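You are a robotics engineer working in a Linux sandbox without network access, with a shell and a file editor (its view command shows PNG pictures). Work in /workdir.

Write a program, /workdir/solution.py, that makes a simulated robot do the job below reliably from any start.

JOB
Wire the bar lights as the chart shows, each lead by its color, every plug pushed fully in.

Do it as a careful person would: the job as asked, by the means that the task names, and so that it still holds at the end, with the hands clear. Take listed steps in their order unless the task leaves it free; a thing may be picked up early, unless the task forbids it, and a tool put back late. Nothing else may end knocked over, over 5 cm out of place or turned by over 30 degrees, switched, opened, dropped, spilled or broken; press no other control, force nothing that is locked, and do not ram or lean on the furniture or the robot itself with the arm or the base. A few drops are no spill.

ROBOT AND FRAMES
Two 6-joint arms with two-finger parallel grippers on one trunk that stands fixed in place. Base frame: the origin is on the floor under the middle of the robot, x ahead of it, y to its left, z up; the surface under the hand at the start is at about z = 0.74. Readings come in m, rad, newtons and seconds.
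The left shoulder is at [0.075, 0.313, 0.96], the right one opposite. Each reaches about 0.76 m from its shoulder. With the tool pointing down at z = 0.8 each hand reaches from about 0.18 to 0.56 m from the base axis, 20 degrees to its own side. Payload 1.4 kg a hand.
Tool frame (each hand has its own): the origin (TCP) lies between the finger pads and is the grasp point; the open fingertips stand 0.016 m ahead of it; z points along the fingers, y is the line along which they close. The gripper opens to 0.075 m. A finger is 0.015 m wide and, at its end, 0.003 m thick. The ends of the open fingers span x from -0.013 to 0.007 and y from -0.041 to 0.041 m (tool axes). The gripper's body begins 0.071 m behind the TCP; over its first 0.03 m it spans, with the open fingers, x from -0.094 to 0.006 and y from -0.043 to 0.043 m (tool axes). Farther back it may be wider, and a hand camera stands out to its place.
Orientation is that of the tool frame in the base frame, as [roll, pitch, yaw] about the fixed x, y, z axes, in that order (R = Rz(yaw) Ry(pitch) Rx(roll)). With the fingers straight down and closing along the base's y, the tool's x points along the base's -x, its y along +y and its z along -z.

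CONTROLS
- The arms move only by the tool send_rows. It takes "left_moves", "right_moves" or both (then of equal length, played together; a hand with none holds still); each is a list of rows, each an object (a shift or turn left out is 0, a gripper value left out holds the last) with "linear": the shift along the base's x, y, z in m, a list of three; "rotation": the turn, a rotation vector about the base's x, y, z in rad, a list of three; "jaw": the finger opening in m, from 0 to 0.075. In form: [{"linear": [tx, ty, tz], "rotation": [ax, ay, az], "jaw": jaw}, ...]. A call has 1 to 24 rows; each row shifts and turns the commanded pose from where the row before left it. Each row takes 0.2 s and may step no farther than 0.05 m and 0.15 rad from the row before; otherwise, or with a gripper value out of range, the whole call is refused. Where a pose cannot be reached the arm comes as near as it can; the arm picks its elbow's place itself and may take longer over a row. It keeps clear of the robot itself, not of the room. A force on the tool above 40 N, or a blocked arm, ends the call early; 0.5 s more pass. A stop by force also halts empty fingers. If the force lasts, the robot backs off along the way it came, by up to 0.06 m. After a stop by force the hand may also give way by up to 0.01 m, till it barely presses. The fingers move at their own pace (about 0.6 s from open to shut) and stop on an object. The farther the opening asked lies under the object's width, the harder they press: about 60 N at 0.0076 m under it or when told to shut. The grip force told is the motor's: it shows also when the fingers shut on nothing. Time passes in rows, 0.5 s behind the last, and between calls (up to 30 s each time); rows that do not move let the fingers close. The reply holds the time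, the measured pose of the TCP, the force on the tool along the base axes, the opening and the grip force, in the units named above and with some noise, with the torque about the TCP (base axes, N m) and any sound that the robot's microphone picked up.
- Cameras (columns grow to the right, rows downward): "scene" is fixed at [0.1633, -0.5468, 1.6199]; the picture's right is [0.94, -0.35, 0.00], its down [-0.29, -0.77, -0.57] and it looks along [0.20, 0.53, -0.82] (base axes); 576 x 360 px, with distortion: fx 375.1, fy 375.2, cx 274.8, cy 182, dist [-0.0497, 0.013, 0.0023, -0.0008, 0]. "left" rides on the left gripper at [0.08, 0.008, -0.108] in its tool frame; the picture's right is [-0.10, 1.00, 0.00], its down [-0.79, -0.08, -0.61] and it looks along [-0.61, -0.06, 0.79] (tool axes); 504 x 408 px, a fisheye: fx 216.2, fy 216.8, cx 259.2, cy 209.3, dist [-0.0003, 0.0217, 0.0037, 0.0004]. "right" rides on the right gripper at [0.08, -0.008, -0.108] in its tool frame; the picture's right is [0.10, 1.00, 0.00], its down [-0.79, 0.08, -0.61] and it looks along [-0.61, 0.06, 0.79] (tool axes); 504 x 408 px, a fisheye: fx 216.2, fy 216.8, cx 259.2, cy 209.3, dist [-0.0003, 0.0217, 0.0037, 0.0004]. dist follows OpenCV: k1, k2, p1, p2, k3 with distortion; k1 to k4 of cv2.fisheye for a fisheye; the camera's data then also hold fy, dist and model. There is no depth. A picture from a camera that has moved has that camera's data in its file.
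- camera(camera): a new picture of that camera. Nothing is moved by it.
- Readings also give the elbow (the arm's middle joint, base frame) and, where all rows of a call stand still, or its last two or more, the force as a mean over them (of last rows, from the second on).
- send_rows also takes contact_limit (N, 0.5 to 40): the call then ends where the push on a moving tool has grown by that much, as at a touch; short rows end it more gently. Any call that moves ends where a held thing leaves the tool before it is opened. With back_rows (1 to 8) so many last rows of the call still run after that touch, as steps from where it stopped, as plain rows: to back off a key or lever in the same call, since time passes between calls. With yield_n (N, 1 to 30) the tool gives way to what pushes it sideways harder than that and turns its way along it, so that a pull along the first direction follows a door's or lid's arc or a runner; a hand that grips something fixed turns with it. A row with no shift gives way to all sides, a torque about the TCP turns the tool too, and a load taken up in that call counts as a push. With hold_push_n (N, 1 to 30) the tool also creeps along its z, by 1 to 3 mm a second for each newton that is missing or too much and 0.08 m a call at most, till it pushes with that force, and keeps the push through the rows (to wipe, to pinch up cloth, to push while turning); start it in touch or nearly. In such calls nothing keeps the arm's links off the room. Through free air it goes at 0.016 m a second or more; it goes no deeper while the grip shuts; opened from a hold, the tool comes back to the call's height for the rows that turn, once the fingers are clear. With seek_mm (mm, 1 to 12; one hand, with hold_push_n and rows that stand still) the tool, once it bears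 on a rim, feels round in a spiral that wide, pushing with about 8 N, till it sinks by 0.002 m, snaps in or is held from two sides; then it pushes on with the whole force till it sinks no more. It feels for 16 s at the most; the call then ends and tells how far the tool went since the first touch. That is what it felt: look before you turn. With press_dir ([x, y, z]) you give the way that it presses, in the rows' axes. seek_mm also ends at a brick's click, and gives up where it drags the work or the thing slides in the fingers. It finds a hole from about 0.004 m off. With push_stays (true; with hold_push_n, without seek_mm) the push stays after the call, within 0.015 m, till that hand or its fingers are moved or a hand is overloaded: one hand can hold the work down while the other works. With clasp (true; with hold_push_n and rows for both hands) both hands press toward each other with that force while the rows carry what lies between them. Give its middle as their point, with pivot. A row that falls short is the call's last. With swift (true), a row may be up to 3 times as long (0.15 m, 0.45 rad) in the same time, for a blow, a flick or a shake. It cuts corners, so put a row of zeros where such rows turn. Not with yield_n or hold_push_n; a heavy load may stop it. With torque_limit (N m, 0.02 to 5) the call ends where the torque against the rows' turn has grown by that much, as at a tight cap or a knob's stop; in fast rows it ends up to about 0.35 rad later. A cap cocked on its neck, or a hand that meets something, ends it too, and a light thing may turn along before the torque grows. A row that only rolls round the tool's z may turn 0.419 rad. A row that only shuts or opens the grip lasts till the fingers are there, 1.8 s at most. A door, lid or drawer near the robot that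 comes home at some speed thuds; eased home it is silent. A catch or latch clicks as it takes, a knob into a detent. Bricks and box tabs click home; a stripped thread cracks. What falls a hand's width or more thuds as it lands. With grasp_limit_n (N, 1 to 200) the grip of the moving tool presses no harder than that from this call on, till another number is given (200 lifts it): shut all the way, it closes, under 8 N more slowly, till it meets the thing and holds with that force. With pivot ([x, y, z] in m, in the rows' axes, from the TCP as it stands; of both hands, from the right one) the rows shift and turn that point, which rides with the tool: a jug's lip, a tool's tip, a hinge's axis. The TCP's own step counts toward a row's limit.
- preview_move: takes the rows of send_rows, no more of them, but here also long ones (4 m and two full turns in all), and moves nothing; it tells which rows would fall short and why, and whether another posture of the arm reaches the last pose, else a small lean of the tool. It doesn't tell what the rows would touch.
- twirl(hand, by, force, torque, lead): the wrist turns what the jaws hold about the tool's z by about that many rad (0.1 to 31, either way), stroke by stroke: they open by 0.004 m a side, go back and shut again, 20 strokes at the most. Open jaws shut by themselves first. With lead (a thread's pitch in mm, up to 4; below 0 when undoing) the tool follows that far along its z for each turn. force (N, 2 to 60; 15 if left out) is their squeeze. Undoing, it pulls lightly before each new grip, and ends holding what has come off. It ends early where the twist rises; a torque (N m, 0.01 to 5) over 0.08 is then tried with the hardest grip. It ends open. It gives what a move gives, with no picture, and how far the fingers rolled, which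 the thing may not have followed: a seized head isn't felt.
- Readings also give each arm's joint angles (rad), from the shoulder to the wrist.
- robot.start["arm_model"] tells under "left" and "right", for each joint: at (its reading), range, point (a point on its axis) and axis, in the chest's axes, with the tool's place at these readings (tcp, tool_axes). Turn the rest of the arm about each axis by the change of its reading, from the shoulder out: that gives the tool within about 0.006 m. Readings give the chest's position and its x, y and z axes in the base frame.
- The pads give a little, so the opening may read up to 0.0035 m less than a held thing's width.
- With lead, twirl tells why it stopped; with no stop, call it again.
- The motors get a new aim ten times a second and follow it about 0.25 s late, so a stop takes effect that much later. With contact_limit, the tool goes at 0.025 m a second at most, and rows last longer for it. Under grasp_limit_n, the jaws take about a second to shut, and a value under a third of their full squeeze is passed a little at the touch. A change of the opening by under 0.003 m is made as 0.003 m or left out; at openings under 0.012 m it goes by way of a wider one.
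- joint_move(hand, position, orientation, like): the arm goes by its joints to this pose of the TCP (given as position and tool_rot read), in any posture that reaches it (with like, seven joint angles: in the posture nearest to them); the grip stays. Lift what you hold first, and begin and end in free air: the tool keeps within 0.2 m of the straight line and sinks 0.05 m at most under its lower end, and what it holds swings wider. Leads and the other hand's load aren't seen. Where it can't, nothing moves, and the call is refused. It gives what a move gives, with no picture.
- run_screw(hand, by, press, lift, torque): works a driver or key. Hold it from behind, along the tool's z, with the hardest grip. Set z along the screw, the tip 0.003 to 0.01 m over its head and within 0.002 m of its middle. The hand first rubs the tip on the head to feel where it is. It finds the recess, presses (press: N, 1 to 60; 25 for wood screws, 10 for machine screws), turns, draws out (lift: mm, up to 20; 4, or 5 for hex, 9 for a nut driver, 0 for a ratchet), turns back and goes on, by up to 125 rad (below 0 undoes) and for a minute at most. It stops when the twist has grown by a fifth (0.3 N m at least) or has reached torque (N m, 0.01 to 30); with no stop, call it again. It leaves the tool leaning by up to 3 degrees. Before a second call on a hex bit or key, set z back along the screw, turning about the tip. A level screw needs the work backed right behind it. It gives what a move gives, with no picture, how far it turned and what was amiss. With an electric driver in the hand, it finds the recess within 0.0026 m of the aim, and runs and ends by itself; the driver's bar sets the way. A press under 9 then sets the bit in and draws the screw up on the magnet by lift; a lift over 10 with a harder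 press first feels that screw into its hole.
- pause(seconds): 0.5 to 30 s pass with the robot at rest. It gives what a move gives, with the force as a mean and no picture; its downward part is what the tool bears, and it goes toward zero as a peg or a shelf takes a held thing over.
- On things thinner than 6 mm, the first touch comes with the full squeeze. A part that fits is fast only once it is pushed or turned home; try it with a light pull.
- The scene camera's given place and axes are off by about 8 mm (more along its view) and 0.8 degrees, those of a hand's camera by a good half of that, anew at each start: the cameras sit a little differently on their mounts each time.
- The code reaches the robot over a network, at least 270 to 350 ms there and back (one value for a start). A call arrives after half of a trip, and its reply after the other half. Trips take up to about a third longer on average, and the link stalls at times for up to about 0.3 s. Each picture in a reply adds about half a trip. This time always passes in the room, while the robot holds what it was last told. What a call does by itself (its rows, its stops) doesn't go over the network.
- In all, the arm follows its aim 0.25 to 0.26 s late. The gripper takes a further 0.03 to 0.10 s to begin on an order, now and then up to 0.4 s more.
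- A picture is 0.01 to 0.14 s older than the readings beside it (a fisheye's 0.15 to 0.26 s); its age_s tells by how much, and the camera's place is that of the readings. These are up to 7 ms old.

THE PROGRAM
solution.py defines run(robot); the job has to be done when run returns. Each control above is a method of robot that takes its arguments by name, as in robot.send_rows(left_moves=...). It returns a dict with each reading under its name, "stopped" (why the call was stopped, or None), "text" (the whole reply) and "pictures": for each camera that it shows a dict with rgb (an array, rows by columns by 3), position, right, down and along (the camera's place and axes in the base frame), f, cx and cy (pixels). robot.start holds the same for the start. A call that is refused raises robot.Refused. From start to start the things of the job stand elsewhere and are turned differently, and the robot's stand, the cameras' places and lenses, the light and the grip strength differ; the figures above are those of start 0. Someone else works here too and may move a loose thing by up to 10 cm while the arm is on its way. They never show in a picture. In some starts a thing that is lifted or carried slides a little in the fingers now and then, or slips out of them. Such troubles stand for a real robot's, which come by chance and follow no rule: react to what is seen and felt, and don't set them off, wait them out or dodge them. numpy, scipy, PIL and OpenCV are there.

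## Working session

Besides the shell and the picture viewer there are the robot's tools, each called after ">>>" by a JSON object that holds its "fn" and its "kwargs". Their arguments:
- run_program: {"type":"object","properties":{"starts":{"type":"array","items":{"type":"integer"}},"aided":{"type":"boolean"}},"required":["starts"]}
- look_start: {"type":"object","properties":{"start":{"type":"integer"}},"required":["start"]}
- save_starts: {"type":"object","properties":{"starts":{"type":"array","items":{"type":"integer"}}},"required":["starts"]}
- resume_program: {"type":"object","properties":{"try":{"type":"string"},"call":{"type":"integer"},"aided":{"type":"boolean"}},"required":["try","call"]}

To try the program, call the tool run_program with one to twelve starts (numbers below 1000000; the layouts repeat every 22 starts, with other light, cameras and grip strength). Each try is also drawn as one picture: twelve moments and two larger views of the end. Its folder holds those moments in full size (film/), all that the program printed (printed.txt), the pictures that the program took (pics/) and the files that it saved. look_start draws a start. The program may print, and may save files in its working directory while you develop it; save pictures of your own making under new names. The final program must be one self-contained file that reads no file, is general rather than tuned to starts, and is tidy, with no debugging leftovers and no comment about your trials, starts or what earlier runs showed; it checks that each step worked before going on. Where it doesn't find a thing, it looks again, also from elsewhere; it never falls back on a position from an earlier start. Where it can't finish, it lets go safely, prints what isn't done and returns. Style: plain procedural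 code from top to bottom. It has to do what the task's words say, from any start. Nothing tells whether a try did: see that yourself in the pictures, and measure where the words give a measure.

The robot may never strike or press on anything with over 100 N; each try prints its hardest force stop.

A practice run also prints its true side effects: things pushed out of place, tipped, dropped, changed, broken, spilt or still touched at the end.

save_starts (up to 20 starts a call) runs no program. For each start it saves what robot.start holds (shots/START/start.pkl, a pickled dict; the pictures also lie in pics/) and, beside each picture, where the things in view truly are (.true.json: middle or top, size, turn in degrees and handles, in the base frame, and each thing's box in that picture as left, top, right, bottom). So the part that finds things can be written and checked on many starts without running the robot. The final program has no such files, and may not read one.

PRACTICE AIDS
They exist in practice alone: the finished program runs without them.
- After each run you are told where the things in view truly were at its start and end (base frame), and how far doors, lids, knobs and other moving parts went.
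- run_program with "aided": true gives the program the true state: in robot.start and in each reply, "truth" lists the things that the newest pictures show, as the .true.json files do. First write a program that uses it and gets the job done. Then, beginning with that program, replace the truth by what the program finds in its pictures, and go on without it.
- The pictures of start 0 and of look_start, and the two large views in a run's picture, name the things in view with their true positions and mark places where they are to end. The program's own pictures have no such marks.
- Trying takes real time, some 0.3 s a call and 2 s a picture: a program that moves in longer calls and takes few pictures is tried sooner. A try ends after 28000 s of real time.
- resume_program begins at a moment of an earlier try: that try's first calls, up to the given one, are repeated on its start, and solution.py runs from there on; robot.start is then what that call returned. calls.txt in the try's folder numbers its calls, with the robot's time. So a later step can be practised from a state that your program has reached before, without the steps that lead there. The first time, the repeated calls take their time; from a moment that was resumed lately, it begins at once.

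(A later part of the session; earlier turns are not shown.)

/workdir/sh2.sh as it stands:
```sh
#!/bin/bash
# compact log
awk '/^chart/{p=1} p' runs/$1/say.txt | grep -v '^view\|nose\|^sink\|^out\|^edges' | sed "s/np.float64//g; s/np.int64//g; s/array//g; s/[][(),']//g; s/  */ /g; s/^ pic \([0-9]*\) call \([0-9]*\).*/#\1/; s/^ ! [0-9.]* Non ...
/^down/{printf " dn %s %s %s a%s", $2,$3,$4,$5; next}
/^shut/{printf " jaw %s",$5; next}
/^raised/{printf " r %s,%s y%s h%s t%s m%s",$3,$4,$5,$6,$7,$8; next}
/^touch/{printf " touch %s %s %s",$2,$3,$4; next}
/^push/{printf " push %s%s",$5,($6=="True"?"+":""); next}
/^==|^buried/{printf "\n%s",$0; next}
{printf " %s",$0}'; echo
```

>>> {"fn": "run_program", "kwargs": {"starts": [23,24,26,27,28,29,30,31,32,33,34,35], "aided": true}}

```text
start 23: the program ran to its end; ended at 839 s after 370 calls; force stops 0; side effects: none; picture: runs/035_start23/film.png
truly, at the start (base frame, m): black lead middle [0.407, 0.138, 0.743]; black plug middle [0.469, 0.32, 0.746], turned 37.0 degrees; black plug middle [0.354, -0.046, 0.746], turned 9.0 degrees; yellow lead middle [0.348, -0.023, 0.743]; yellow plug middle [0.319, 0.166, 0.746], turned 22.0 degrees; yellow plug middle [0.383, -0.211, 0.746], turned 98.0 degrees; green plug middle [0.55, -0.199, 0.746], turned 14.0 degrees; red lead middle [0.566, -0.127, 0.743]; red plug middle [0.566, 0.064, 0.746], turned -32.0 degrees; red plug middle [0.566, -0.319, 0.746], turned -26.0 degrees; blue lead middle [0.619, -0.001, 0.743]; blue plug middle [0.619, -0.192, 0.746], turned -18.0 degrees; main breaker middle [0.35, 0.47, 0.774], turned -90.0 degrees; thumb nut middle [0.385, 0.57, 0.756], turned -90.0 degrees; blue breaker middle [0.46, 0.49, 0.774], turned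 -90.0 degrees; neutral bar middle [0.325, 0.625, 0.748], turned -90.0 degrees
truly, at the end (base frame, m): black lead middle [0.35, 0.197, 0.75]; black plug middle [0.452, 0.235, 0.765], turned 20.0 degrees; black plug middle [0.452, 0.158, 0.764], turned -172.0 degrees; yellow lead middle [0.349, 0.087, 0.75]; yellow plug middle [0.452, 0.118, 0.765], turned 16.0 degrees; yellow plug middle [0.452, 0.056, 0.765], turned -168.0 degrees; green lead middle [0.366, -0.097, 0.749]; green plug middle [0.452, -0.205, 0.764], turned 16.0 degrees; green plug middle [0.451, 0.02, 0.764], turned 180.0 degrees; red lead middle [0.352, -0.071, 0.75]; red plug middle [0.452, -0.125, 0.764], turned -4.0 degrees; red plug middle [0.452, -0.016, 0.765], turned 166.0 degrees; blue lead middle [0.367, -0.171, 0.753]; blue plug middle [0.452, -0.285, 0.764], turned -15.0 degrees; blue plug middle [0.452, -0.052, 0.764], turned 165.0 degrees; neutral bar middle [0.325, 0.625, 0.748], turned -90.0 degrees
truly, parts that move: brown mailer left front ear turns from 90 (shut) to 0 (open) degrees: -0 at the start, -0 to -0 on the way, -0 at the end; brown mailer left inner wall turns from 90 (shut) to 0 (open) degrees: 0 at the start, 0 to 0 on the way, 0 at the end; brown mailer left wall top turns from 90 (shut) to 0 (open) degrees: -0 at the start, -0 to -0 on the way, -0 at the end
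All ten plugs are home.
seated 10 takes 10 pushes 10

start 24: the program ran to its end; ended at 1035 s after 430 calls; force stops 0; side effects: none; picture: runs/035_start24/film.png
truly, at the start (base frame, m): black lead middle [0.375, 0.094, 0.743]; black plug middle [0.357, 0.285, 0.746], turned -25.0 degrees; black plug middle [0.394, -0.097, 0.746], turned -3.0 degrees; yellow lead middle [0.446, -0.012, 0.743]; yellow plug middle [0.486, 0.175, 0.746], turned -51.0 degrees; yellow plug middle [0.407, -0.2, 0.746], turned -70.0 degrees; green lead middle [0.651, 0.108, 0.743]; green plug middle [0.664, 0.299, 0.746], turned -35.0 degrees; green plug middle [0.638, -0.083, 0.746], turned -13.0 degrees; red lead middle [0.594, -0.041, 0.743]; red plug middle [0.585, 0.151, 0.746], turned -42.0 degrees; red plug middle [0.603, -0.232, 0.746], turned -24.0 degrees; blue lead middle [0.679, 0.03, 0.743]; blue plug middle [0.679, 0.222, 0.746], turned -54.0 degrees; blue plug middle [0.679, -0.162, 0.746], turned -28.0 degrees; main breaker middle [0.4, 0.52, 0.774], turned -90.0 degrees
truly, at the end (base frame, m): black lead middle [0.4, 0.246, 0.75]; black plug middle [0.502, 0.285, 0.764], turned 7.0 degrees; black plug middle [0.502, 0.208, 0.764], turned 171.0 degrees; yellow lead middle [0.399, 0.139, 0.75]; yellow plug middle [0.502, 0.168, 0.765], turned -12.0 degrees; yellow plug middle [0.502, 0.106, 0.765], turned -175.0 degrees; green lead middle [0.417, -0.043, 0.749]; green plug middle [0.501, 0.07, 0.764], turned 3.0 degrees; green plug middle [0.502, -0.155, 0.764], turned 169.0 degrees; red lead middle [0.405, -0.008, 0.749]; red plug middle [0.501, 0.034, 0.764], turned 13.0 degrees; red plug middle [0.501, -0.075, 0.764], turned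 177.0 degrees; blue lead middle [0.422, -0.11, 0.753]; blue plug middle [0.502, -0.002, 0.765], turned 91.0 degrees; blue plug middle [0.501, -0.235, 0.765], turned 157.0 degrees; main breaker middle [0.4, 0.52, 0.774], turned -90.0 degrees
truly, parts that move: brown mailer left front ear turns from 90 (shut) to 0 (open) degrees: -0 at the start, -0 to -0 on the way, -0 at the end; brown mailer left inner wall turns from 90 (shut) to 0 (open) degrees: 0 at the start, 0 to 0 on the way, 0 at the end; brown mailer front wall turns from 90 (shut) to 0 (open) degrees: 0 at the start, 0 to 0 on the way, 0 at the end; brown mailer left outer wall turns from 90 (shut) to 0 (open) degrees: -0 at the start, -0 to -0 on the way, -0 at the end; brown mailer left wall top turns from 90 (shut) to 0 (open) degrees: -0 at the start, -0 to -0 on the way, -0 at the end; brown mailer left back ear turns from 90 (shut) to 0 (open) degrees: 0 at the start, 0 to 0 on the way, 0 at the end
All ten plugs are home.
seated 10 takes 12 pushes 10

start 26: the program ran to its end; ended at 948 s after 419 calls; force stops 0; side effects: none; picture: runs/035_start26/film.png
truly, at the start (base frame, m): black lead middle [0.343, 0.025, 0.744]; black plug middle [0.296, 0.212, 0.746], turned 52.0 degrees; black plug middle [0.401, -0.157, 0.746], turned -69.0 degrees; yellow lead middle [0.37, -0.058, 0.743]; yellow plug middle [0.338, 0.132, 0.746], turned 66.0 degrees; yellow plug middle [0.396, -0.248, 0.746], turned -91.0 degrees; green lead middle [0.573, 0.026, 0.743]; green plug middle [0.595, 0.216, 0.746], turned -65.0 degrees; green plug middle [0.552, -0.164, 0.746], turned -55.0 degrees; red lead middle [0.595, -0.104, 0.744]; red plug middle [0.546, 0.081, 0.746],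 turned -76.0 degrees; red plug middle [0.642, -0.29, 0.746], turned -1.0 degrees; blue lead middle [0.614, -0.027, 0.744]; blue plug middle [0.627, 0.163, 0.746], turned 68.0 degrees; blue plug middle [0.569, -0.213, 0.746], turned -113.0 degrees; brown mailer left front ear middle [0.327, -0.593, 0.741], turned to -0.0 degrees (shut 90.0, open 0.0)
truly, at the end (base frame, m): black lead middle [0.359, 0.167, 0.755]; black plug middle [0.452, 0.235, 0.764], turned 15.0 degrees; black plug middle [0.452, 0.158, 0.764], turned 171.0 degrees; yellow lead middle [0.355, 0.103, 0.752]; yellow plug middle [0.452, 0.118, 0.764], turned 22.0 degrees; yellow plug middle [0.452, 0.056, 0.765], turned 110.0 degrees; green lead middle [0.366, -0.091, 0.749]; green plug middle [0.452, 0.02, 0.764], turned -8.0 degrees; green plug middle [0.452, -0.205, 0.764], turned 175.0 degrees; red lead middle [0.351, -0.072, 0.75]; red plug middle [0.452, -0.125, 0.764], turned 15.0 degrees; red plug middle [0.451, -0.016, 0.764], turned -160.0 degrees; blue lead middle [0.368, -0.174, 0.754]; blue plug middle [0.452, -0.285, 0.764], turned 3.0 degrees; blue plug middle [0.452, -0.052, 0.765], turned -95.0 degrees; main breaker middle [0.35, 0.47, 0.774], turned -90.0 degrees
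truly, parts that move: brown mailer left front ear turns from 90 (shut) to 0 (open) degrees: -0 at the start, -0 to -0 on the way, -0 at the end; brown mailer left inner wall turns from 90 (shut) to 0 (open) degrees: 0 at the start, 0 to 0 on the way, 0 at the end
All ten plugs are home.
seated 10 takes 12 pushes 10

start 27: the program ran to its end; ended at 882 s after 381 calls; force stops 0; side effects: none; picture: runs/035_start27/film.png
truly, at the start (base frame, m): black lead middle [0.351, 0.101, 0.743]; black plug middle [0.389, 0.289, 0.746], turned -42.0 degrees; black plug middle [0.313, -0.087, 0.746], turned -20.0 degrees; yellow lead middle [0.381, -0.078, 0.743]; yellow plug middle [0.443, 0.103, 0.746], turned -58.0 degrees; yellow plug middle [0.318, -0.26, 0.746], turned -77.0 degrees; green lead middle [0.613, 0.08, 0.744]; green plug middle [0.636, 0.27, 0.746], turned 77.0 degrees; green plug middle [0.593, -0.11, 0.746], turned -94.0 degrees; red lead middle [0.606, -0.106, 0.743]; red plug middle [0.559, 0.081, 0.746], turned 65.0 degrees; red plug middle [0.653, -0.292, 0.746], turned 76.0 degrees; blue lead middle [0.568, -0.046, 0.743]; blue plug middle [0.616, -0.231, 0.746], turned 79.0 degrees; main breaker middle [0.35, 0.47, 0.774], turned -90.0 degrees; thumb nut middle [0.385, 0.57, 0.756], turned -90.0 degrees
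truly, at the end (base frame, m): black lead middle [0.35, 0.193, 0.749]; black plug middle [0.452, 0.235, 0.764], turned -11.0 degrees; black plug middle [0.452, 0.158, 0.765], turned -172.0 degrees; yellow lead middle [0.349, 0.089, 0.75]; yellow plug middle [0.452, 0.118, 0.765], turned -9.0 degrees; yellow plug middle [0.452, 0.056, 0.764], turned 141.0 degrees; green lead middle [0.366, -0.092, 0.752]; green plug middle [0.452, 0.02, 0.764], turned 3.0 degrees; green plug middle [0.452, -0.205, 0.764], turned 161.0 degrees; red lead middle [0.352, -0.071, 0.748]; red plug middle [0.452, -0.125, 0.764], turned 11.0 degrees; red plug middle [0.452, -0.016, 0.764], turned -179.0 degrees; blue lead middle [0.367, -0.171, 0.751]; blue plug middle [0.452, -0.285, 0.765], turned -7.0 degrees; blue plug middle [0.452, -0.052, 0.765], turned 166.0 degrees; main breaker middle [0.35, 0.47, 0.774], turned -90.0 degrees
truly, parts that move: brown mailer left front ear turns from 90 (shut) to 0 (open) degrees: -0 at the start, -0 to -0 on the way, -0 at the end; brown mailer left inner wall turns from 90 (shut) to 0 (open) degrees: 0 at the start, 0 to 0 on the way, 0 at the end; brown mailer left wall top turns from 90 (shut) to 0 (open) degrees: -0 at the start, -0 to -0 on the way, -0 at the end; brown mailer left lid wing turns from 90 (shut) to 0 (open) degrees: 0 at the start, 0 to 0 on the way, 0 at the end
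All ten plugs are home.
seated 10 takes 10 pushes 10

start 28: the program ran to its end; ended at 901 s after 377 calls; force stops 0; side effects: none; picture: runs/035_start28/film.png
truly, at the start (base frame, m): black lead middle [0.397, 0.227, 0.743]; black plug middle [0.36, 0.415, 0.746], turned -68.0 degrees; black plug middle [0.447, 0.044, 0.746], turned 90.0 degrees; yellow lead middle [0.424, 0.051, 0.745]; yellow plug middle [0.453, 0.239, 0.746], turned -27.0 degrees; yellow plug middle [0.395, -0.137, 0.746], turned 164.0 degrees; green plug middle [0.557, 0.358, 0.746], turned 78.0 degrees; red lead middle [0.571, 0.021, 0.743]; red plug middle [0.574, 0.213, 0.746], turned -54.0 degrees; blue lead middle [0.621, 0.124, 0.743]; blue plug middle [0.622, 0.316, 0.746], turned -53.0 degrees; blue plug middle [0.621, -0.068, 0.746], turned -18.0 degrees; main breaker middle [0.35, 0.57, 0.774], turned -90.0 degrees; brown mailer left front ear middle [0.327, -0.493, 0.741], turned to -0.0 degrees (shut 90.0, open 0.0); brown mailer left inner wall middle [0.403, -0.429, 0.741], turned to 0.0 degrees (shut 90.0, open 0.0); brown mailer left wall top middle [0.403, -0.457, 0.741], turned to -0.0 degrees (shut 90.0, open 0.0)
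truly, at the end (base frame, m): black lead middle [0.352, 0.282, 0.748]; black plug middle [0.452, 0.335, 0.764], turned 24.0 degrees; black plug middle [0.452, 0.258, 0.764], turned 170.0 degrees; yellow lead middle [0.349, 0.186, 0.751]; yellow plug middle [0.452, 0.218, 0.765], turned 14.0 degrees; yellow plug middle [0.452, 0.156, 0.765], turned 108.0 degrees; green lead middle [0.367, 0.009, 0.749]; green plug middle [0.452, 0.12, 0.765], turned 18.0 degrees; green plug middle [0.451, -0.105, 0.764], turned 178.0 degrees; red lead middle [0.351, 0.025, 0.75]; red plug middle [0.452, -0.025, 0.765], turned -9.0 degrees; red plug middle [0.451, 0.084, 0.764], turned -172.0 degrees; blue lead middle [0.367, -0.067, 0.753]; blue plug middle [0.452, 0.048, 0.764], turned 39.0 degrees; blue plug middle [0.451, -0.185, 0.764], turned 167.0 degrees; main breaker middle [0.35, 0.57, 0.774], turned -90.0 degrees
truly, parts that move: brown mailer left front ear turns from 90 (shut) to 0 (open) degrees: -0 at the start, -0 to -0 on the way, -0 at the end; brown mailer left inner wall turns from 90 (shut) to 0 (open) degrees: 0 at the start, 0 to 0 on the way, 0 at the end; brown mailer left wall top turns from 90 (shut) to 0 (open) degrees: -0 at the start, -0 to -0 on the way, -0 at the end; brown mailer front wall turns from 90 (shut) to 0 (open) degrees: 0 at the start, 0 to 0 on the way, 0 at the end; brown mailer left outer wall turns from 90 (shut) to 0 (open) degrees: -0 at the start, -0 to -0 on the way, -0 at the end; brown mailer left back ear turns from 90 (shut) to 0 (open) degrees: 0 at the start, 0 to 0 on the way, 0 at the end
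All ten plugs are home.
seated 10 takes 11 pushes 10

start 29: the program ran to its end; ended at 1094 s after 468 calls; force stops 0; side effects: none; picture: runs/035_start29/film.png
truly, at the start (base frame, m): black lead middle [0.341, -0.059, 0.743]; black plug middle [0.326, 0.132, 0.746], turned -26.0 degrees; black plug middle [0.356, -0.25, 0.746], turned -4.0 degrees; yellow lead middle [0.418, 0.055, 0.743]; yellow plug middle [0.383, 0.243, 0.746], turned -28.0 degrees; yellow plug middle [0.453, -0.134, 0.746], turned -119.0 degrees; green lead middle [0.594, 0.009, 0.743]; green plug middle [0.593, 0.201, 0.746], turned -30.0 degrees; green plug middle [0.595, -0.183, 0.746], turned -9.0 degrees; red lead middle [0.554, -0.034, 0.746]; red plug middle [0.536, 0.157, 0.746], turned 2.0 degrees; red plug middle [0.574, -0.225, 0.746], turned -173.0 degrees; blue lead middle [0.549, 0.013, 0.743]; blue plug middle [0.556, 0.205, 0.746], turned -27.0 degrees; blue plug middle [0.544, -0.178, 0.746], turned -32.0 degrees; main breaker middle [0.35, 0.47, 0.774], turned -90.0 degrees
truly, at the end (base frame, m): black lead middle [0.362, 0.17, 0.75]; black plug middle [0.451, 0.235, 0.764], turned -14.0 degrees; black plug middle [0.452, 0.157, 0.765], turned -95.0 degrees; yellow lead middle [0.36, 0.061, 0.748]; yellow plug middle [0.451, 0.118, 0.765], turned 69.0 degrees; yellow plug middle [0.452, 0.056, 0.765], turned 155.0 degrees; green lead middle [0.366, -0.097, 0.749]; green plug middle [0.451, -0.205, 0.764], turned 12.0 degrees; green plug middle [0.451, 0.02, 0.764], turned 171.0 degrees; red lead middle [0.352, -0.067, 0.751]; red plug middle [0.452, -0.125, 0.764], turned -90.0 degrees; red plug middle [0.452, -0.016, 0.765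], turned -90.0 degrees; blue lead middle [0.368, -0.166, 0.752]; blue plug middle [0.452, -0.052, 0.764], turned 4.0 degrees; blue plug middle [0.452, -0.285, 0.764], turned 160.0 degrees; main breaker middle [0.35, 0.47, 0.774], turned -90.0 degrees
truly, parts that move: brown mailer left front ear turns from 90 (shut) to 0 (open) degrees: -0 at the start, -0 to -0 on the way, -0 at the end; brown mailer left inner wall turns from 90 (shut) to 0 (open) degrees: 0 at the start, 0 to 0 on the way, 0 at the end
All ten plugs are home.
seated 10 takes 13 pushes 14

start 30: the program ran to its end; ended at 837 s after 370 calls; force stops 0; side effects: none; picture: runs/035_start30/film.png
truly, at the start (base frame, m): black lead middle [0.348, 0.036, 0.743]; black plug middle [0.352, 0.228, 0.746], turned -31.0 degrees; black plug middle [0.344, -0.156, 0.746], turned -10.0 degrees; yellow lead middle [0.424, -0.089, 0.743]; yellow plug middle [0.394, 0.101, 0.746], turned -31.0 degrees; yellow plug middle [0.453, -0.278, 0.746], turned -49.0 degrees; green lead middle [0.576, 0.122, 0.744]; green plug middle [0.548, 0.311, 0.746], turned -171.0 degrees; green plug middle [0.608, -0.068, 0.746], turned -80.0 degrees; red lead middle [0.588, -0.104, 0.744]; red plug middle [0.55, 0.085, 0.746], turned -81.0 degrees; red plug middle [0.628, -0.291, 0.746], turned 53.0 degrees; blue lead middle [0.568, 0.026, 0.743]; blue plug middle [0.579, 0.216, 0.746], turned -77.0 degrees; blue plug middle [0.552, -0.164, 0.746], turned -59.0 degrees; red breaker middle [0.46, 0.38, 0.774], turned -90.0 degrees
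truly, at the end (base frame, m): black lead middle [0.35, 0.194, 0.749]; black plug middle [0.452, 0.235, 0.765], turned 25.0 degrees; black plug middle [0.452, 0.158, 0.765], turned 162.0 degrees; yellow lead middle [0.349, 0.088, 0.75]; yellow plug middle [0.452, 0.118, 0.765], turned 19.0 degrees; yellow plug middle [0.452, 0.056, 0.765], turned 122.0 degrees; green lead middle [0.367, -0.091, 0.749]; green plug middle [0.451, 0.02, 0.764], turned -11.0 degrees; green plug middle [0.452, -0.205, 0.765], turned 153.0 degrees; red lead middle [0.351, -0.07, 0.749]; red plug middle [0.452, -0.125, 0.764], turned -4.0 degrees; red plug middle [0.452, -0.016, 0.764], turned 178.0 degrees; blue lead middle [0.368, -0.165, 0.753]; blue plug middle [0.452, -0.052, 0.765], turned -1.0 degrees; blue plug middle [0.452, -0.285, 0.765], turned 157.0 degrees; brown mailer left front ear middle [0.327, -0.593, 0.741], turned to -0.0 degrees (shut 90.0, open 0.0)
truly, parts that move: brown mailer left front ear turns from 90 (shut) to 0 (open) degrees: -0 at the start, -0 to -0 on the way, -0 at the end; brown mailer left inner wall turns from 90 (shut) to 0 (open) degrees: 0 at the start, 0 to 0 on the way, 0 at the end; brown mailer left wall top turns from 90 (shut) to 0 (open) degrees: -0 at the start, -0 to -0 on the way, -0 at the end
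All ten plugs are home.
seated 10 takes 10 pushes 10

start 31: the program ran to its end; ended at 1005 s after 431 calls; force stops 0; side effects: none; picture: runs/035_start31/film.png
truly, at the start (base frame, m): black lead middle [0.413, 0.131, 0.744]; black plug middle [0.36, 0.316, 0.746], turned 65.0 degrees; black plug middle [0.452, -0.057, 0.746], turned -87.0 degrees; yellow lead middle [0.437, -0.027, 0.743]; yellow plug middle [0.442, 0.165, 0.746], turned 3.0 degrees; yellow plug middle [0.433, -0.219, 0.746], turned -22.0 degrees; green lead middle [0.57, 0.095, 0.743]; green plug middle [0.598, 0.285, 0.746], turned -44.0 degrees; green plug middle [0.543, -0.094, 0.746], turned -41.0 degrees; red lead middle [0.587, -0.032, 0.743]; red plug middle [0.57, 0.159, 0.747], turned -86.0 degrees; red plug middle [0.606, -0.223, 0.746], turned 1.0 degrees; blue lead middle [0.63, 0.15, 0.743]; blue plug middle [0.638, 0.341, 0.746], turned -55.0 degrees; blue plug middle [0.622, -0.042, 0.746], turned -20.0 degrees; brown mailer left front ear middle [0.327, -0.543, 0.741], turned to -0.0 degrees (shut 90.0, open 0.0)
truly, at the end (base frame, m): black lead middle [0.359, 0.217, 0.755]; black plug middle [0.452, 0.285, 0.765], turned -31.0 degrees; black plug middle [0.451, 0.207, 0.764], turned -114.0 degrees; yellow lead middle [0.354, 0.151, 0.752]; yellow plug middle [0.452, 0.168, 0.764], turned 0.0 degrees; yellow plug middle [0.452, 0.106, 0.765], turned -171.0 degrees; green lead middle [0.366, -0.042, 0.75]; green plug middle [0.452, 0.07, 0.765], turned 70.0 degrees; green plug middle [0.452, -0.155, 0.764], turned 169.0 degrees; red lead middle [0.351, -0.023, 0.75]; red plug middle [0.451, -0.075, 0.764], turned 13.0 degrees; red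 plug middle [0.452, 0.034, 0.764], turned 178.0 degrees; blue lead middle [0.367, -0.117, 0.753]; blue plug middle [0.451, -0.002, 0.764], turned -1.0 degrees; blue plug middle [0.452, -0.235, 0.765], turned 167.0 degrees; main breaker middle [0.35, 0.52, 0.774], turned -90.0 degrees
truly, parts that move: brown mailer left front ear turns from 90 (shut) to 0 (open) degrees: -0 at the start, -0 to -0 on the way, -0 at the end; brown mailer left wall top turns from 90 (shut) to 0 (open) degrees: -0 at the start, -0 to -0 on the way, -0 at the end; brown mailer left inner wall turns from 90 (shut) to 0 (open) degrees: 0 at the start, 0 to 0 on the way, 0 at the end
All ten plugs are home.
seated 10 takes 14 pushes 10

start 32: the program ran to its end; ended at 824 s after 360 calls; force stops 0; side effects: none; picture: runs/035_start32/film.png
truly, at the start (base frame, m): black lead middle [0.436, -0.063, 0.743]; black plug middle [0.425, 0.128, 0.746], turned -27.0 degrees; black plug middle [0.446, -0.255, 0.746], turned -6.0 degrees; yellow lead middle [0.357, -0.101, 0.743]; yellow plug middle [0.348, 0.091, 0.746], turned -37.0 degrees; yellow plug middle [0.365, -0.292, 0.746], turned -55.0 degrees; green lead middle [0.551, -0.125, 0.743]; green plug middle [0.546, 0.065, 0.746], turned -9.0 degrees; green plug middle [0.557, -0.314, 0.746], turned -82.0 degrees; red lead middle [0.551, -0.198, 0.744]; red plug middle [0.54, -0.008, 0.746], turned -54.0 degrees; red plug middle [0.544, -0.389, 0.746], turned -35.0 degrees; blue lead middle [0.605, -0.132, 0.743]; blue plug middle [0.618, 0.059, 0.746], turned -57.0 degrees; blue plug middle [0.591, -0.323, 0.746], turned -22.0 degrees; main breaker middle [0.35, 0.37, 0.774], turned -90.0 degrees
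truly, at the end (base frame, m): black lead middle [0.356, 0.073, 0.748]; black plug middle [0.452, 0.135, 0.764], turned 9.0 degrees; black plug middle [0.452, 0.058, 0.764], turned 167.0 degrees; yellow lead middle [0.349, -0.014, 0.751]; yellow plug middle [0.452, 0.018, 0.765], turned -32.0 degrees; yellow plug middle [0.452, -0.044, 0.765], turned 146.0 degrees; green lead middle [0.366, -0.195, 0.749]; green plug middle [0.451, -0.305, 0.764], turned 13.0 degrees; green plug middle [0.451, -0.08, 0.764], turned -162.0 degrees; red lead middle [0.352, -0.172, 0.75]; red plug middle [0.452, -0.225, 0.764], turned 5.0 degrees; red plug middle [0.452, -0.116, 0.765], turned 169.0 degrees; blue lead middle [0.367, -0.27, 0.753]; blue plug middle [0.451, -0.385, 0.764], turned -17.0 degrees; blue plug middle [0.451, -0.152, 0.764], turned -172.0 degrees; neutral bar middle [0.325, 0.525, 0.748], turned -90.0 degrees
truly, parts that move: brown mailer left inner wall turns from 90 (shut) to 0 (open) degrees: 0 at the start, 0 to 0 on the way, 0 at the end
All ten plugs are home.
seated 10 takes 10 pushes 10

start 33: the program ran to its end; ended at 987 s after 411 calls; force stops 0; side effects: none; picture: runs/035_start33/film.png
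truly, at the start (base frame, m): black lead middle [0.43, 0.126, 0.743]; black plug middle [0.449, 0.317, 0.746], turned -36.0 degrees; black plug middle [0.41, -0.065, 0.746], turned -15.0 degrees; yellow lead middle [0.469, 0.035, 0.743]; yellow plug middle [0.476, 0.226, 0.746], turned -42.0 degrees; yellow plug middle [0.462, -0.157, 0.746], turned -60.0 degrees; green lead middle [0.647, 0.055, 0.743]; green plug middle [0.648, 0.246, 0.746], turned -26.0 degrees; green plug middle [0.646, -0.137, 0.746], turned -7.0 degrees; red lead middle [0.617, -0.087, 0.743]; red plug middle [0.617, 0.104, 0.746], turned -61.0 degrees; red plug middle [0.616, -0.279, 0.746], turned -41.0 degrees; blue lead middle [0.618, 0.134, 0.743]; blue plug middle [0.65, 0.323, 0.746], turned -74.0 degrees; blue plug middle [0.588, -0.055, 0.746], turned -29.0 degrees; main breaker middle [0.4, 0.52, 0.774], turned -90.0 degrees
truly, at the end (base frame, m): black lead middle [0.401, 0.237, 0.749]; black plug middle [0.502, 0.285, 0.765], turned 29.0 degrees; black plug middle [0.502, 0.208, 0.764], turned -177.0 degrees; yellow lead middle [0.399, 0.139, 0.751]; yellow plug middle [0.502, 0.168, 0.765], turned -21.0 degrees; yellow plug middle [0.502, 0.106, 0.765], turned 93.0 degrees; green lead middle [0.42, -0.056, 0.75]; green plug middle [0.501, -0.155, 0.764], turned -5.0 degrees; green plug middle [0.501, 0.069, 0.765], turned 89.0 degrees; red lead middle [0.401, -0.022, 0.75]; red plug middle [0.502, -0.075, 0.764], turned -13.0 degrees; red plug middle [0.501, 0.034, 0.764], turned 180.0 degrees; blue lead middle [0.417, -0.118, 0.753]; blue plug middle [0.502, -0.002, 0.765], turned 18.0 degrees; blue plug middle [0.502, -0.235, 0.764], turned -178.0 degrees; brown mailer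 left front ear middle [0.377, -0.543, 0.741], turned to -0.0 degrees (shut 90.0, open 0.0)
truly, parts that move: brown mailer left front ear turns from 90 (shut) to 0 (open) degrees: -0 at the start, -0 to -0 on the way, -0 at the end; brown mailer left inner wall turns from 90 (shut) to 0 (open) degrees: 0 at the start, 0 to 0 on the way, 0 at the end; brown mailer left wall top turns from 90 (shut) to 0 (open) degrees: -0 at the start, -0 to -0 on the way, -0 at the end; brown mailer front wall turns from 90 (shut) to 0 (open) degrees: 0 at the start, 0 to 0 on the way, 0 at the end; brown mailer left outer wall turns from 90 (shut) to 0 (open) degrees: -0 at the start, -0 to -0 on the way, -0 at the end
All ten plugs are home.
seated 10 takes 12 pushes 10

start 34: the program ran to its end; ended at 1074 s after 443 calls; force stops 0; side effects: none; picture: runs/035_start34/film.png
truly, at the start (base frame, m): black lead middle [0.343, -0.024, 0.743]; black plug middle [0.311, 0.165, 0.746], turned -21.0 degrees; black plug middle [0.374, -0.213, 0.746], turned 1.0 degrees; yellow lead middle [0.437, 0.023, 0.743]; yellow plug middle [0.421, 0.214, 0.746], turned -35.0 degrees; yellow plug middle [0.453, -0.168, 0.746], turned -53.0 degrees; green lead middle [0.543, -0.038, 0.743]; green plug middle [0.534, 0.154, 0.746], turned 84.0 degrees; green plug middle [0.535, -0.23, 0.746], turned 41.0 degrees; red lead middle [0.554, -0.105, 0.744]; red plug middle [0.544, 0.086, 0.748], turned -172.0 degrees; red plug middle [0.537, -0.295, 0.746], turned -8.0 degrees; blue lead middle [0.591, -0.023, 0.743]; blue plug middle [0.572, 0.167, 0.746], turned 111.0 degrees; blue plug middle [0.607, -0.214, 0.746], turned 49.0 degrees; brown mailer left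 front ear middle [0.327, -0.593, 0.741], turned to -0.0 degrees (shut 90.0, open 0.0)
truly, at the end (base frame, m): black lead middle [0.35, 0.197, 0.749]; black plug middle [0.451, 0.235, 0.764], turned 2.0 degrees; black plug middle [0.451, 0.158, 0.764], turned 174.0 degrees; yellow lead middle [0.35, 0.077, 0.75]; yellow plug middle [0.452, 0.118, 0.764], turned -22.0 degrees; yellow plug middle [0.451, 0.056, 0.764], turned 172.0 degrees; green lead middle [0.371, -0.082, 0.753]; green plug middle [0.452, 0.02, 0.765], turned -29.0 degrees; green plug middle [0.452, -0.205, 0.765], turned 179.0 degrees; red lead middle [0.352, -0.063, 0.75]; red plug middle [0.451, -0.016, 0.764], turned 90.0 degrees; red plug middle [0.452, -0.125, 0.764], turned 90.0 degrees; blue lead middle [0.367, -0.17, 0.754]; blue plug middle [0.452, -0.285, 0.764], turned 10.0 degrees; blue plug middle [0.452, -0.052, 0.765], turned -148.0 degrees; main breaker middle [0.35, 0.47, 0.774], turned -90.0 degrees
truly, parts that move: brown mailer left front ear turns from 90 (shut) to 0 (open) degrees: -0 at the start, -0 to -0 on the way, -0 at the end; brown mailer left inner wall turns from 90 (shut) to 0 (open) degrees: 0 at the start, 0 to 0 on the way, 0 at the end
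All ten plugs are home.
seated 10 takes 12 pushes 10

start 35: the program ran to its end; ended at 1079 s after 454 calls; force stops 0; side effects: none; picture: runs/035_start35/film.png
truly, at the start (base frame, m): black lead middle [0.399, 0.105, 0.743]; black plug middle [0.39, 0.296, 0.746], turned -61.0 degrees; black plug middle [0.408, -0.086, 0.746], turned -33.0 degrees; yellow lead middle [0.418, 0.034, 0.744]; yellow plug middle [0.333, 0.205, 0.746], turned -33.0 degrees; yellow plug middle [0.472, -0.149, 0.746], turned -98.0 degrees; green lead middle [0.591, 0.002, 0.743]; green plug middle [0.597, 0.194, 0.746], turned 24.0 degrees; red lead middle [0.607, -0.094, 0.743]; red plug middle [0.62, 0.097, 0.746], turned 22.0 degrees; red plug middle [0.6, -0.286, 0.746], turned 14.0 degrees; blue lead middle [0.669, 0.021, 0.743]; blue plug middle [0.677, 0.213, 0.746], turned -55.0 degrees; blue plug middle [0.66, -0.17, 0.746], turned -20.0 degrees; brown mailer left front ear middle [0.377, -0.543, 0.741], turned to -0.0 degrees (shut 90.0, open 0.0); brown mailer left inner wall middle [0.453, -0.479, 0.741], turned to 0.0 degrees (shut 90.0, open 0.0)
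truly, at the end (base frame, m): black lead middle [0.4, 0.243, 0.749]; black plug middle [0.502, 0.285, 0.764], turned 5.0 degrees; black plug middle [0.502, 0.208, 0.764], turned -172.0 degrees; yellow lead middle [0.399, 0.137, 0.75]; yellow plug middle [0.502, 0.168, 0.764], turned 15.0 degrees; yellow plug middle [0.502, 0.106, 0.764], turned 150.0 degrees; green lead middle [0.416, -0.042, 0.749]; green plug middle [0.501, 0.07, 0.764], turned 66.0 degrees; green plug middle [0.501, -0.155, 0.764], turned 170.0 degrees; red lead middle [0.402, -0.028, 0.75]; red plug middle [0.502, -0.075, 0.764], turned -24.0 degrees; red plug middle [0.502, 0.034, 0.765], turned -162.0 degrees; blue lead middle [0.422, -0.129, 0.756]; blue plug middle [0.502, -0.235, 0.764], turned 90.0 degrees; blue plug middle [0.501, -0.002, 0.764], turned 90.0 degrees; brown mailer left front ear middle [0.377, -0.543, 0.741], turned to -0.0 degrees (shut 90.0, open 0.0)
truly, parts that move: brown mailer left front ear turns from 90 (shut) to 0 (open) degrees: -0 at the start, -0 to -0 on the way, -0 at the end; brown mailer left inner wall turns from 90 (shut) to 0 (open) degrees: 0 at the start, 0 to 0 on the way, 0 at the end; brown mailer front wall turns from 90 (shut) to 0 (open) degrees: 0 at the start, 0 to 0 on the way, 0 at the end; brown mailer left lid wing turns from 90 (shut) to 0 (open) degrees: 0 at the start, 0 to 0 on the way, 0 at the end; brown mailer left wall top turns from 90 (shut) to 0 (open) degrees: -0 at the start, -0 to -0 on the way, -0 at the end
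All ten plugs are home.
seated 10 takes 14 pushes 10
```

```bash
cd /workdir; for s in 29 31 35; do echo "--- $s"; ./sh2.sh 035_start$s | sed 's/ r [-0-9.,]* y[-0-9.]*//; s/! [0-9.]* None right hand out of reach.*rad/OOR/' | cut -c1-420 | grep -v '^==.* jaw [0-9.]* #[0-9]* held [-0-9. ]*#[0-9]* touch [-0-9. ]*!snap push [0-9.]*+[ #0-9]*$'; done
```

```text
--- 29
 chart 0.94 black black yellow yellow green red blue red green blue #30 #31 #32
buried black 0 1 yellow 1 1 green 0 1 red 0 1 blue 0 2 black yellow
== black -142. 151.2 95.0 0.1 left 1 0 0 -109.8 -233.4 -87.0 0.41 left 0 38 0 #33 #34 h4.7 t0.1 m0.2 dn -0.4 -1.2 -2.9 a0.0 jaw 0.011 rest -136.1 101.9 43.0 #35
buried yellow 15 0 green 0 1 red 0 1 blue 0 1 yellow
== yellow -81.5 263.6 100.0 0.13 right 0 38 -10 -81.4 263.4 99.0 0.19 right 0 38 -10 #47 dn 13.5 -6.4 9.9 a0.0 jaw 0.0 #48
buried green 0 0 red 0 0 blue 0 0 
== green 127.6 221.6 88.0 1.73 left 0 30 -10 129.1 -163. -90.0 1.44 right 0 24 15 #59 #60 h-1.9 t-0.5 m0.17 dn 0.4 -1. -0.9 a0.0 jaw 0.0109 over 122.6 39.9 529.4 -95. -350. 0. 0.7 0.7 0.3  OOR #61 held -2.3 -2.2 0.7 #62 touch 2.9 -0.3 1.1 !snap push 6.6+ #63 #64
buried red 0 0 blue 0 0 
== red 69.8 177.5 92.0 20 None None 109.8 -206.6 -84.0 0.29 right 0 30 5 #70
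== red 69.8 177.5 92.0 20 None None 111.7 -207.1 -84.0 0.41 right 0 24 5 #71 #72 h0.1 t-9.8 m0.28 dn 1.7 2.4 1.5 a0.0 jaw 0.0109 over 86.7 -5.1 531.1 -95. -350. 0. 0.7 0.7 0.3  OOR #73 held -3.5 -2.6 -3.8 #74 touch 1.9 0.7 0.5 push 2.5 push 3.1 #75 held -3.5 -2.8 -2.5 #76 touch 2.1 0.1 -0. push 2.3 #77 held -3.5 -2.8 -2.5 #78 touch 2.8 0.4 0.4 push 2.0 #79 held -3.8 -3. -3.2 #80 touch 1.6 0.4 0.3 push 2.4 push 3.2 re
buried blue 0 0 
== blue 90.4 225.4 89.0 1.16 left 0 24 0 79.9 -159.9 -94.0 20 None None #93 #94 h-2.6 t14. m0.19 dn 1.2 -1.8 1.3 a0.0 jaw 0.0111 over 84.7 21. 530.8 -95. -350. 0. 0.9 0.4 0.2 #95 held -0.8 -0.9 1.2 #96 touch 5.4 1.3 0.1 !snap push 7.2+ #97 #98
--- 31
 chart 0.89 black black yellow yellow green red blue red green blue #28 #29 #30 #31 #32
buried black 51 0 yellow 9 0 green 5 1 red 12 1 blue 0 2 black yellow
== yellow -23.9 133.3 87.0 0.0 left 1 0 -10 -32.6 -250.7 -92.0 0.33 right 0 24 0 #33 #34 h-0.8 t-0.5 m0.15 dn 0.5 0.3 0.9 a0.003 jaw 0.0112 rest -96.8 93. 61.0 #35
== yellow -98.2 121.2 88.0 0.02 left 1 0 0 -30.9 -251.8 -95.0 0.33 left 0 30 15 #36 #37 h2.1 t1.4 m0.16 dn -1.6 -2. -0.7 a0.0 jaw 0.0109 rest -126.2 80.6 51.0 #38
== yellow -130.9 122. 94.0 0.02 left 1 0 0 -31.3 -247.4 -91.0 0.32 right 0 24 0 #39 #40 h5.4 t-11.9 m0.17 dn 1.8 0.8 -1.4 a0.0 jaw 0.0109 rest -137.1 73.3 47.0 #41 #42
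== yellow -151. 119.3 97.0 0.02 left 1 0 0 -31.5 -239. -86.0 0.31 right 0 30 0 #43 #44 h3.5 t-7.1 m0.18 dn 0.8 1. -0.6 a0.0 jaw 0.0109 rest -58. 92.4 55.0 #45 #46
buried black 103 0 green 11 1 red 0 1 blue 0 1 black
buried green 6 0 red 0 0 blue 0 0 
== green 131.8 254.8 80.0 1.0 left 0 30 0 77.9 -123.1 -99.0 5.05 right 1 24 -5 #69 #70 h-5.8 t28.4 m0.38 dn 0.5 -0.6 -0.5 a0.0 jaw 0.0109 over 104.7 53.7 529.4 -95. -350. 0. 0.9 0.4 0.3 #71 held -1. -1.4 -0.2 #72 touch 5.2 1.8 0.8 !snap push 6.2+ #73 #74
buried red 0 0 blue 0 0 
== red 103. 127.4 94.0 3.24 left 1 12 0 140.1 -253.7 -85.0 0.73 right 0 30 10 #80 #81 h-3.2 t1.9 m0.16 dn 0.9 2.9 0.1 a0.0 jaw 0.0106 over 112.9 -46.9 521.9 -95. -350. 0. 0.7 0.7 0.2  OOR #82 held -1.4 -1.7 -0.6 #83 touch 5. -1.5 0.2 !snap push 6.3+ #84 #85
buried blue 0 0 
== blue 173.2 309.6 86.0 1.73 left 0 30 -10 160. -74.5 -92.0 3.8 right 1 24 15 #91 #92 h-4.8 t3.8 m0.16 dn 1.5 -1.5 -1.8 a0.0 jaw 0.0106 over 129.8 106.3 526.5 -95. -350. 0. 0.9 0.4 0.3 #93 held -1.5 -2.1 0.5 #94 touch 2.9 2.2 0.7 !snap push 6.3+ #95 #96
--- 35
 chart 0.82 black black yellow yellow green red blue red green blue #27 #28 #29 #30 #31 #32 #33
buried black 17 1 yellow 0 0 green 0 2 red 0 1 blue 0 2 black yellow
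== yellow -182.8 172.9 118.0 0.04 left 1 0 0 -42.7 -178.5 -82.0 0.25 left 0 38 0 #34 #35 h4.5 t-5.7 m0.17 dn 1.7 0.7 -2.4 a0.0 jaw 0.0112 rest -72.2 157.4 78.0 #36 #37
buried black 35 0 green 0 1 red 0 1 blue 0 1 black
buried green 0 0 red 0 0 blue 0 0 
== green 81.9 163.2 87.0 20 None None 70.8 -220.7 -93.0 20 None None rake left 0.3 0. -0.9 raked 28. -2.2 -3.2 -6.7 0.6 7.4 #61
== green 104.4 160.1 82.0 3.73 left 1 0 -10 70.8 -220.7 -93.0 20 None None #62 #63 h0.5 t-4.3 m0.16 dn -1.1 -9.5 7.7 a0.0 jaw 0.0 #64
== green 102.2 161.8 80.0 3.45 left 0 24 -10 70.8 -220.7 -93.0 20 None None #65 #66 h-2.4 t2.5 m0.17 dn 0.7 -1.5 0.5 a0.0 jaw 0.0112 over 78.4 -38.6 523.3 -95. -350. 0. 0.8 0.5 0.2 #67 held -1.5 -1.6 0.7 #68 touch 3.2 1.1 1.1 !snap push 6.4+ #69 #70
buried red 0 0 blue 0 0 
== red 103.7 66.4 84.0 4.56 left 1 12 -15 84.3 -316.1 -89.0 2.89 right 0 0 5 #76 #77 h-1.3 t-0.5 m0.16 dn -0.5 -0. -1.2 a0.0 jaw 0.0112 over 92.3 -116.1 526.5 -95. -350. 0. 0.5 0.8 0.4  OOR rest -76.1 -39.7 87.0 #78 #79
buried blue 0 0 
== blue 162. 182.3 85.0 5.97 left 0 30 -25 143.2 -199.7 -92.0 4.31 right 1 12 20 #91 #92 h-2.3 t-4.2 m0.15 dn -1. 3.2 -2.4 a0.0 jaw 0.0112 over 129.5 -6.4 520.3 -95. -350. 0. -0.2 1. -0.1  OOR rest -59.2 -34.9 -48.0 #93
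```

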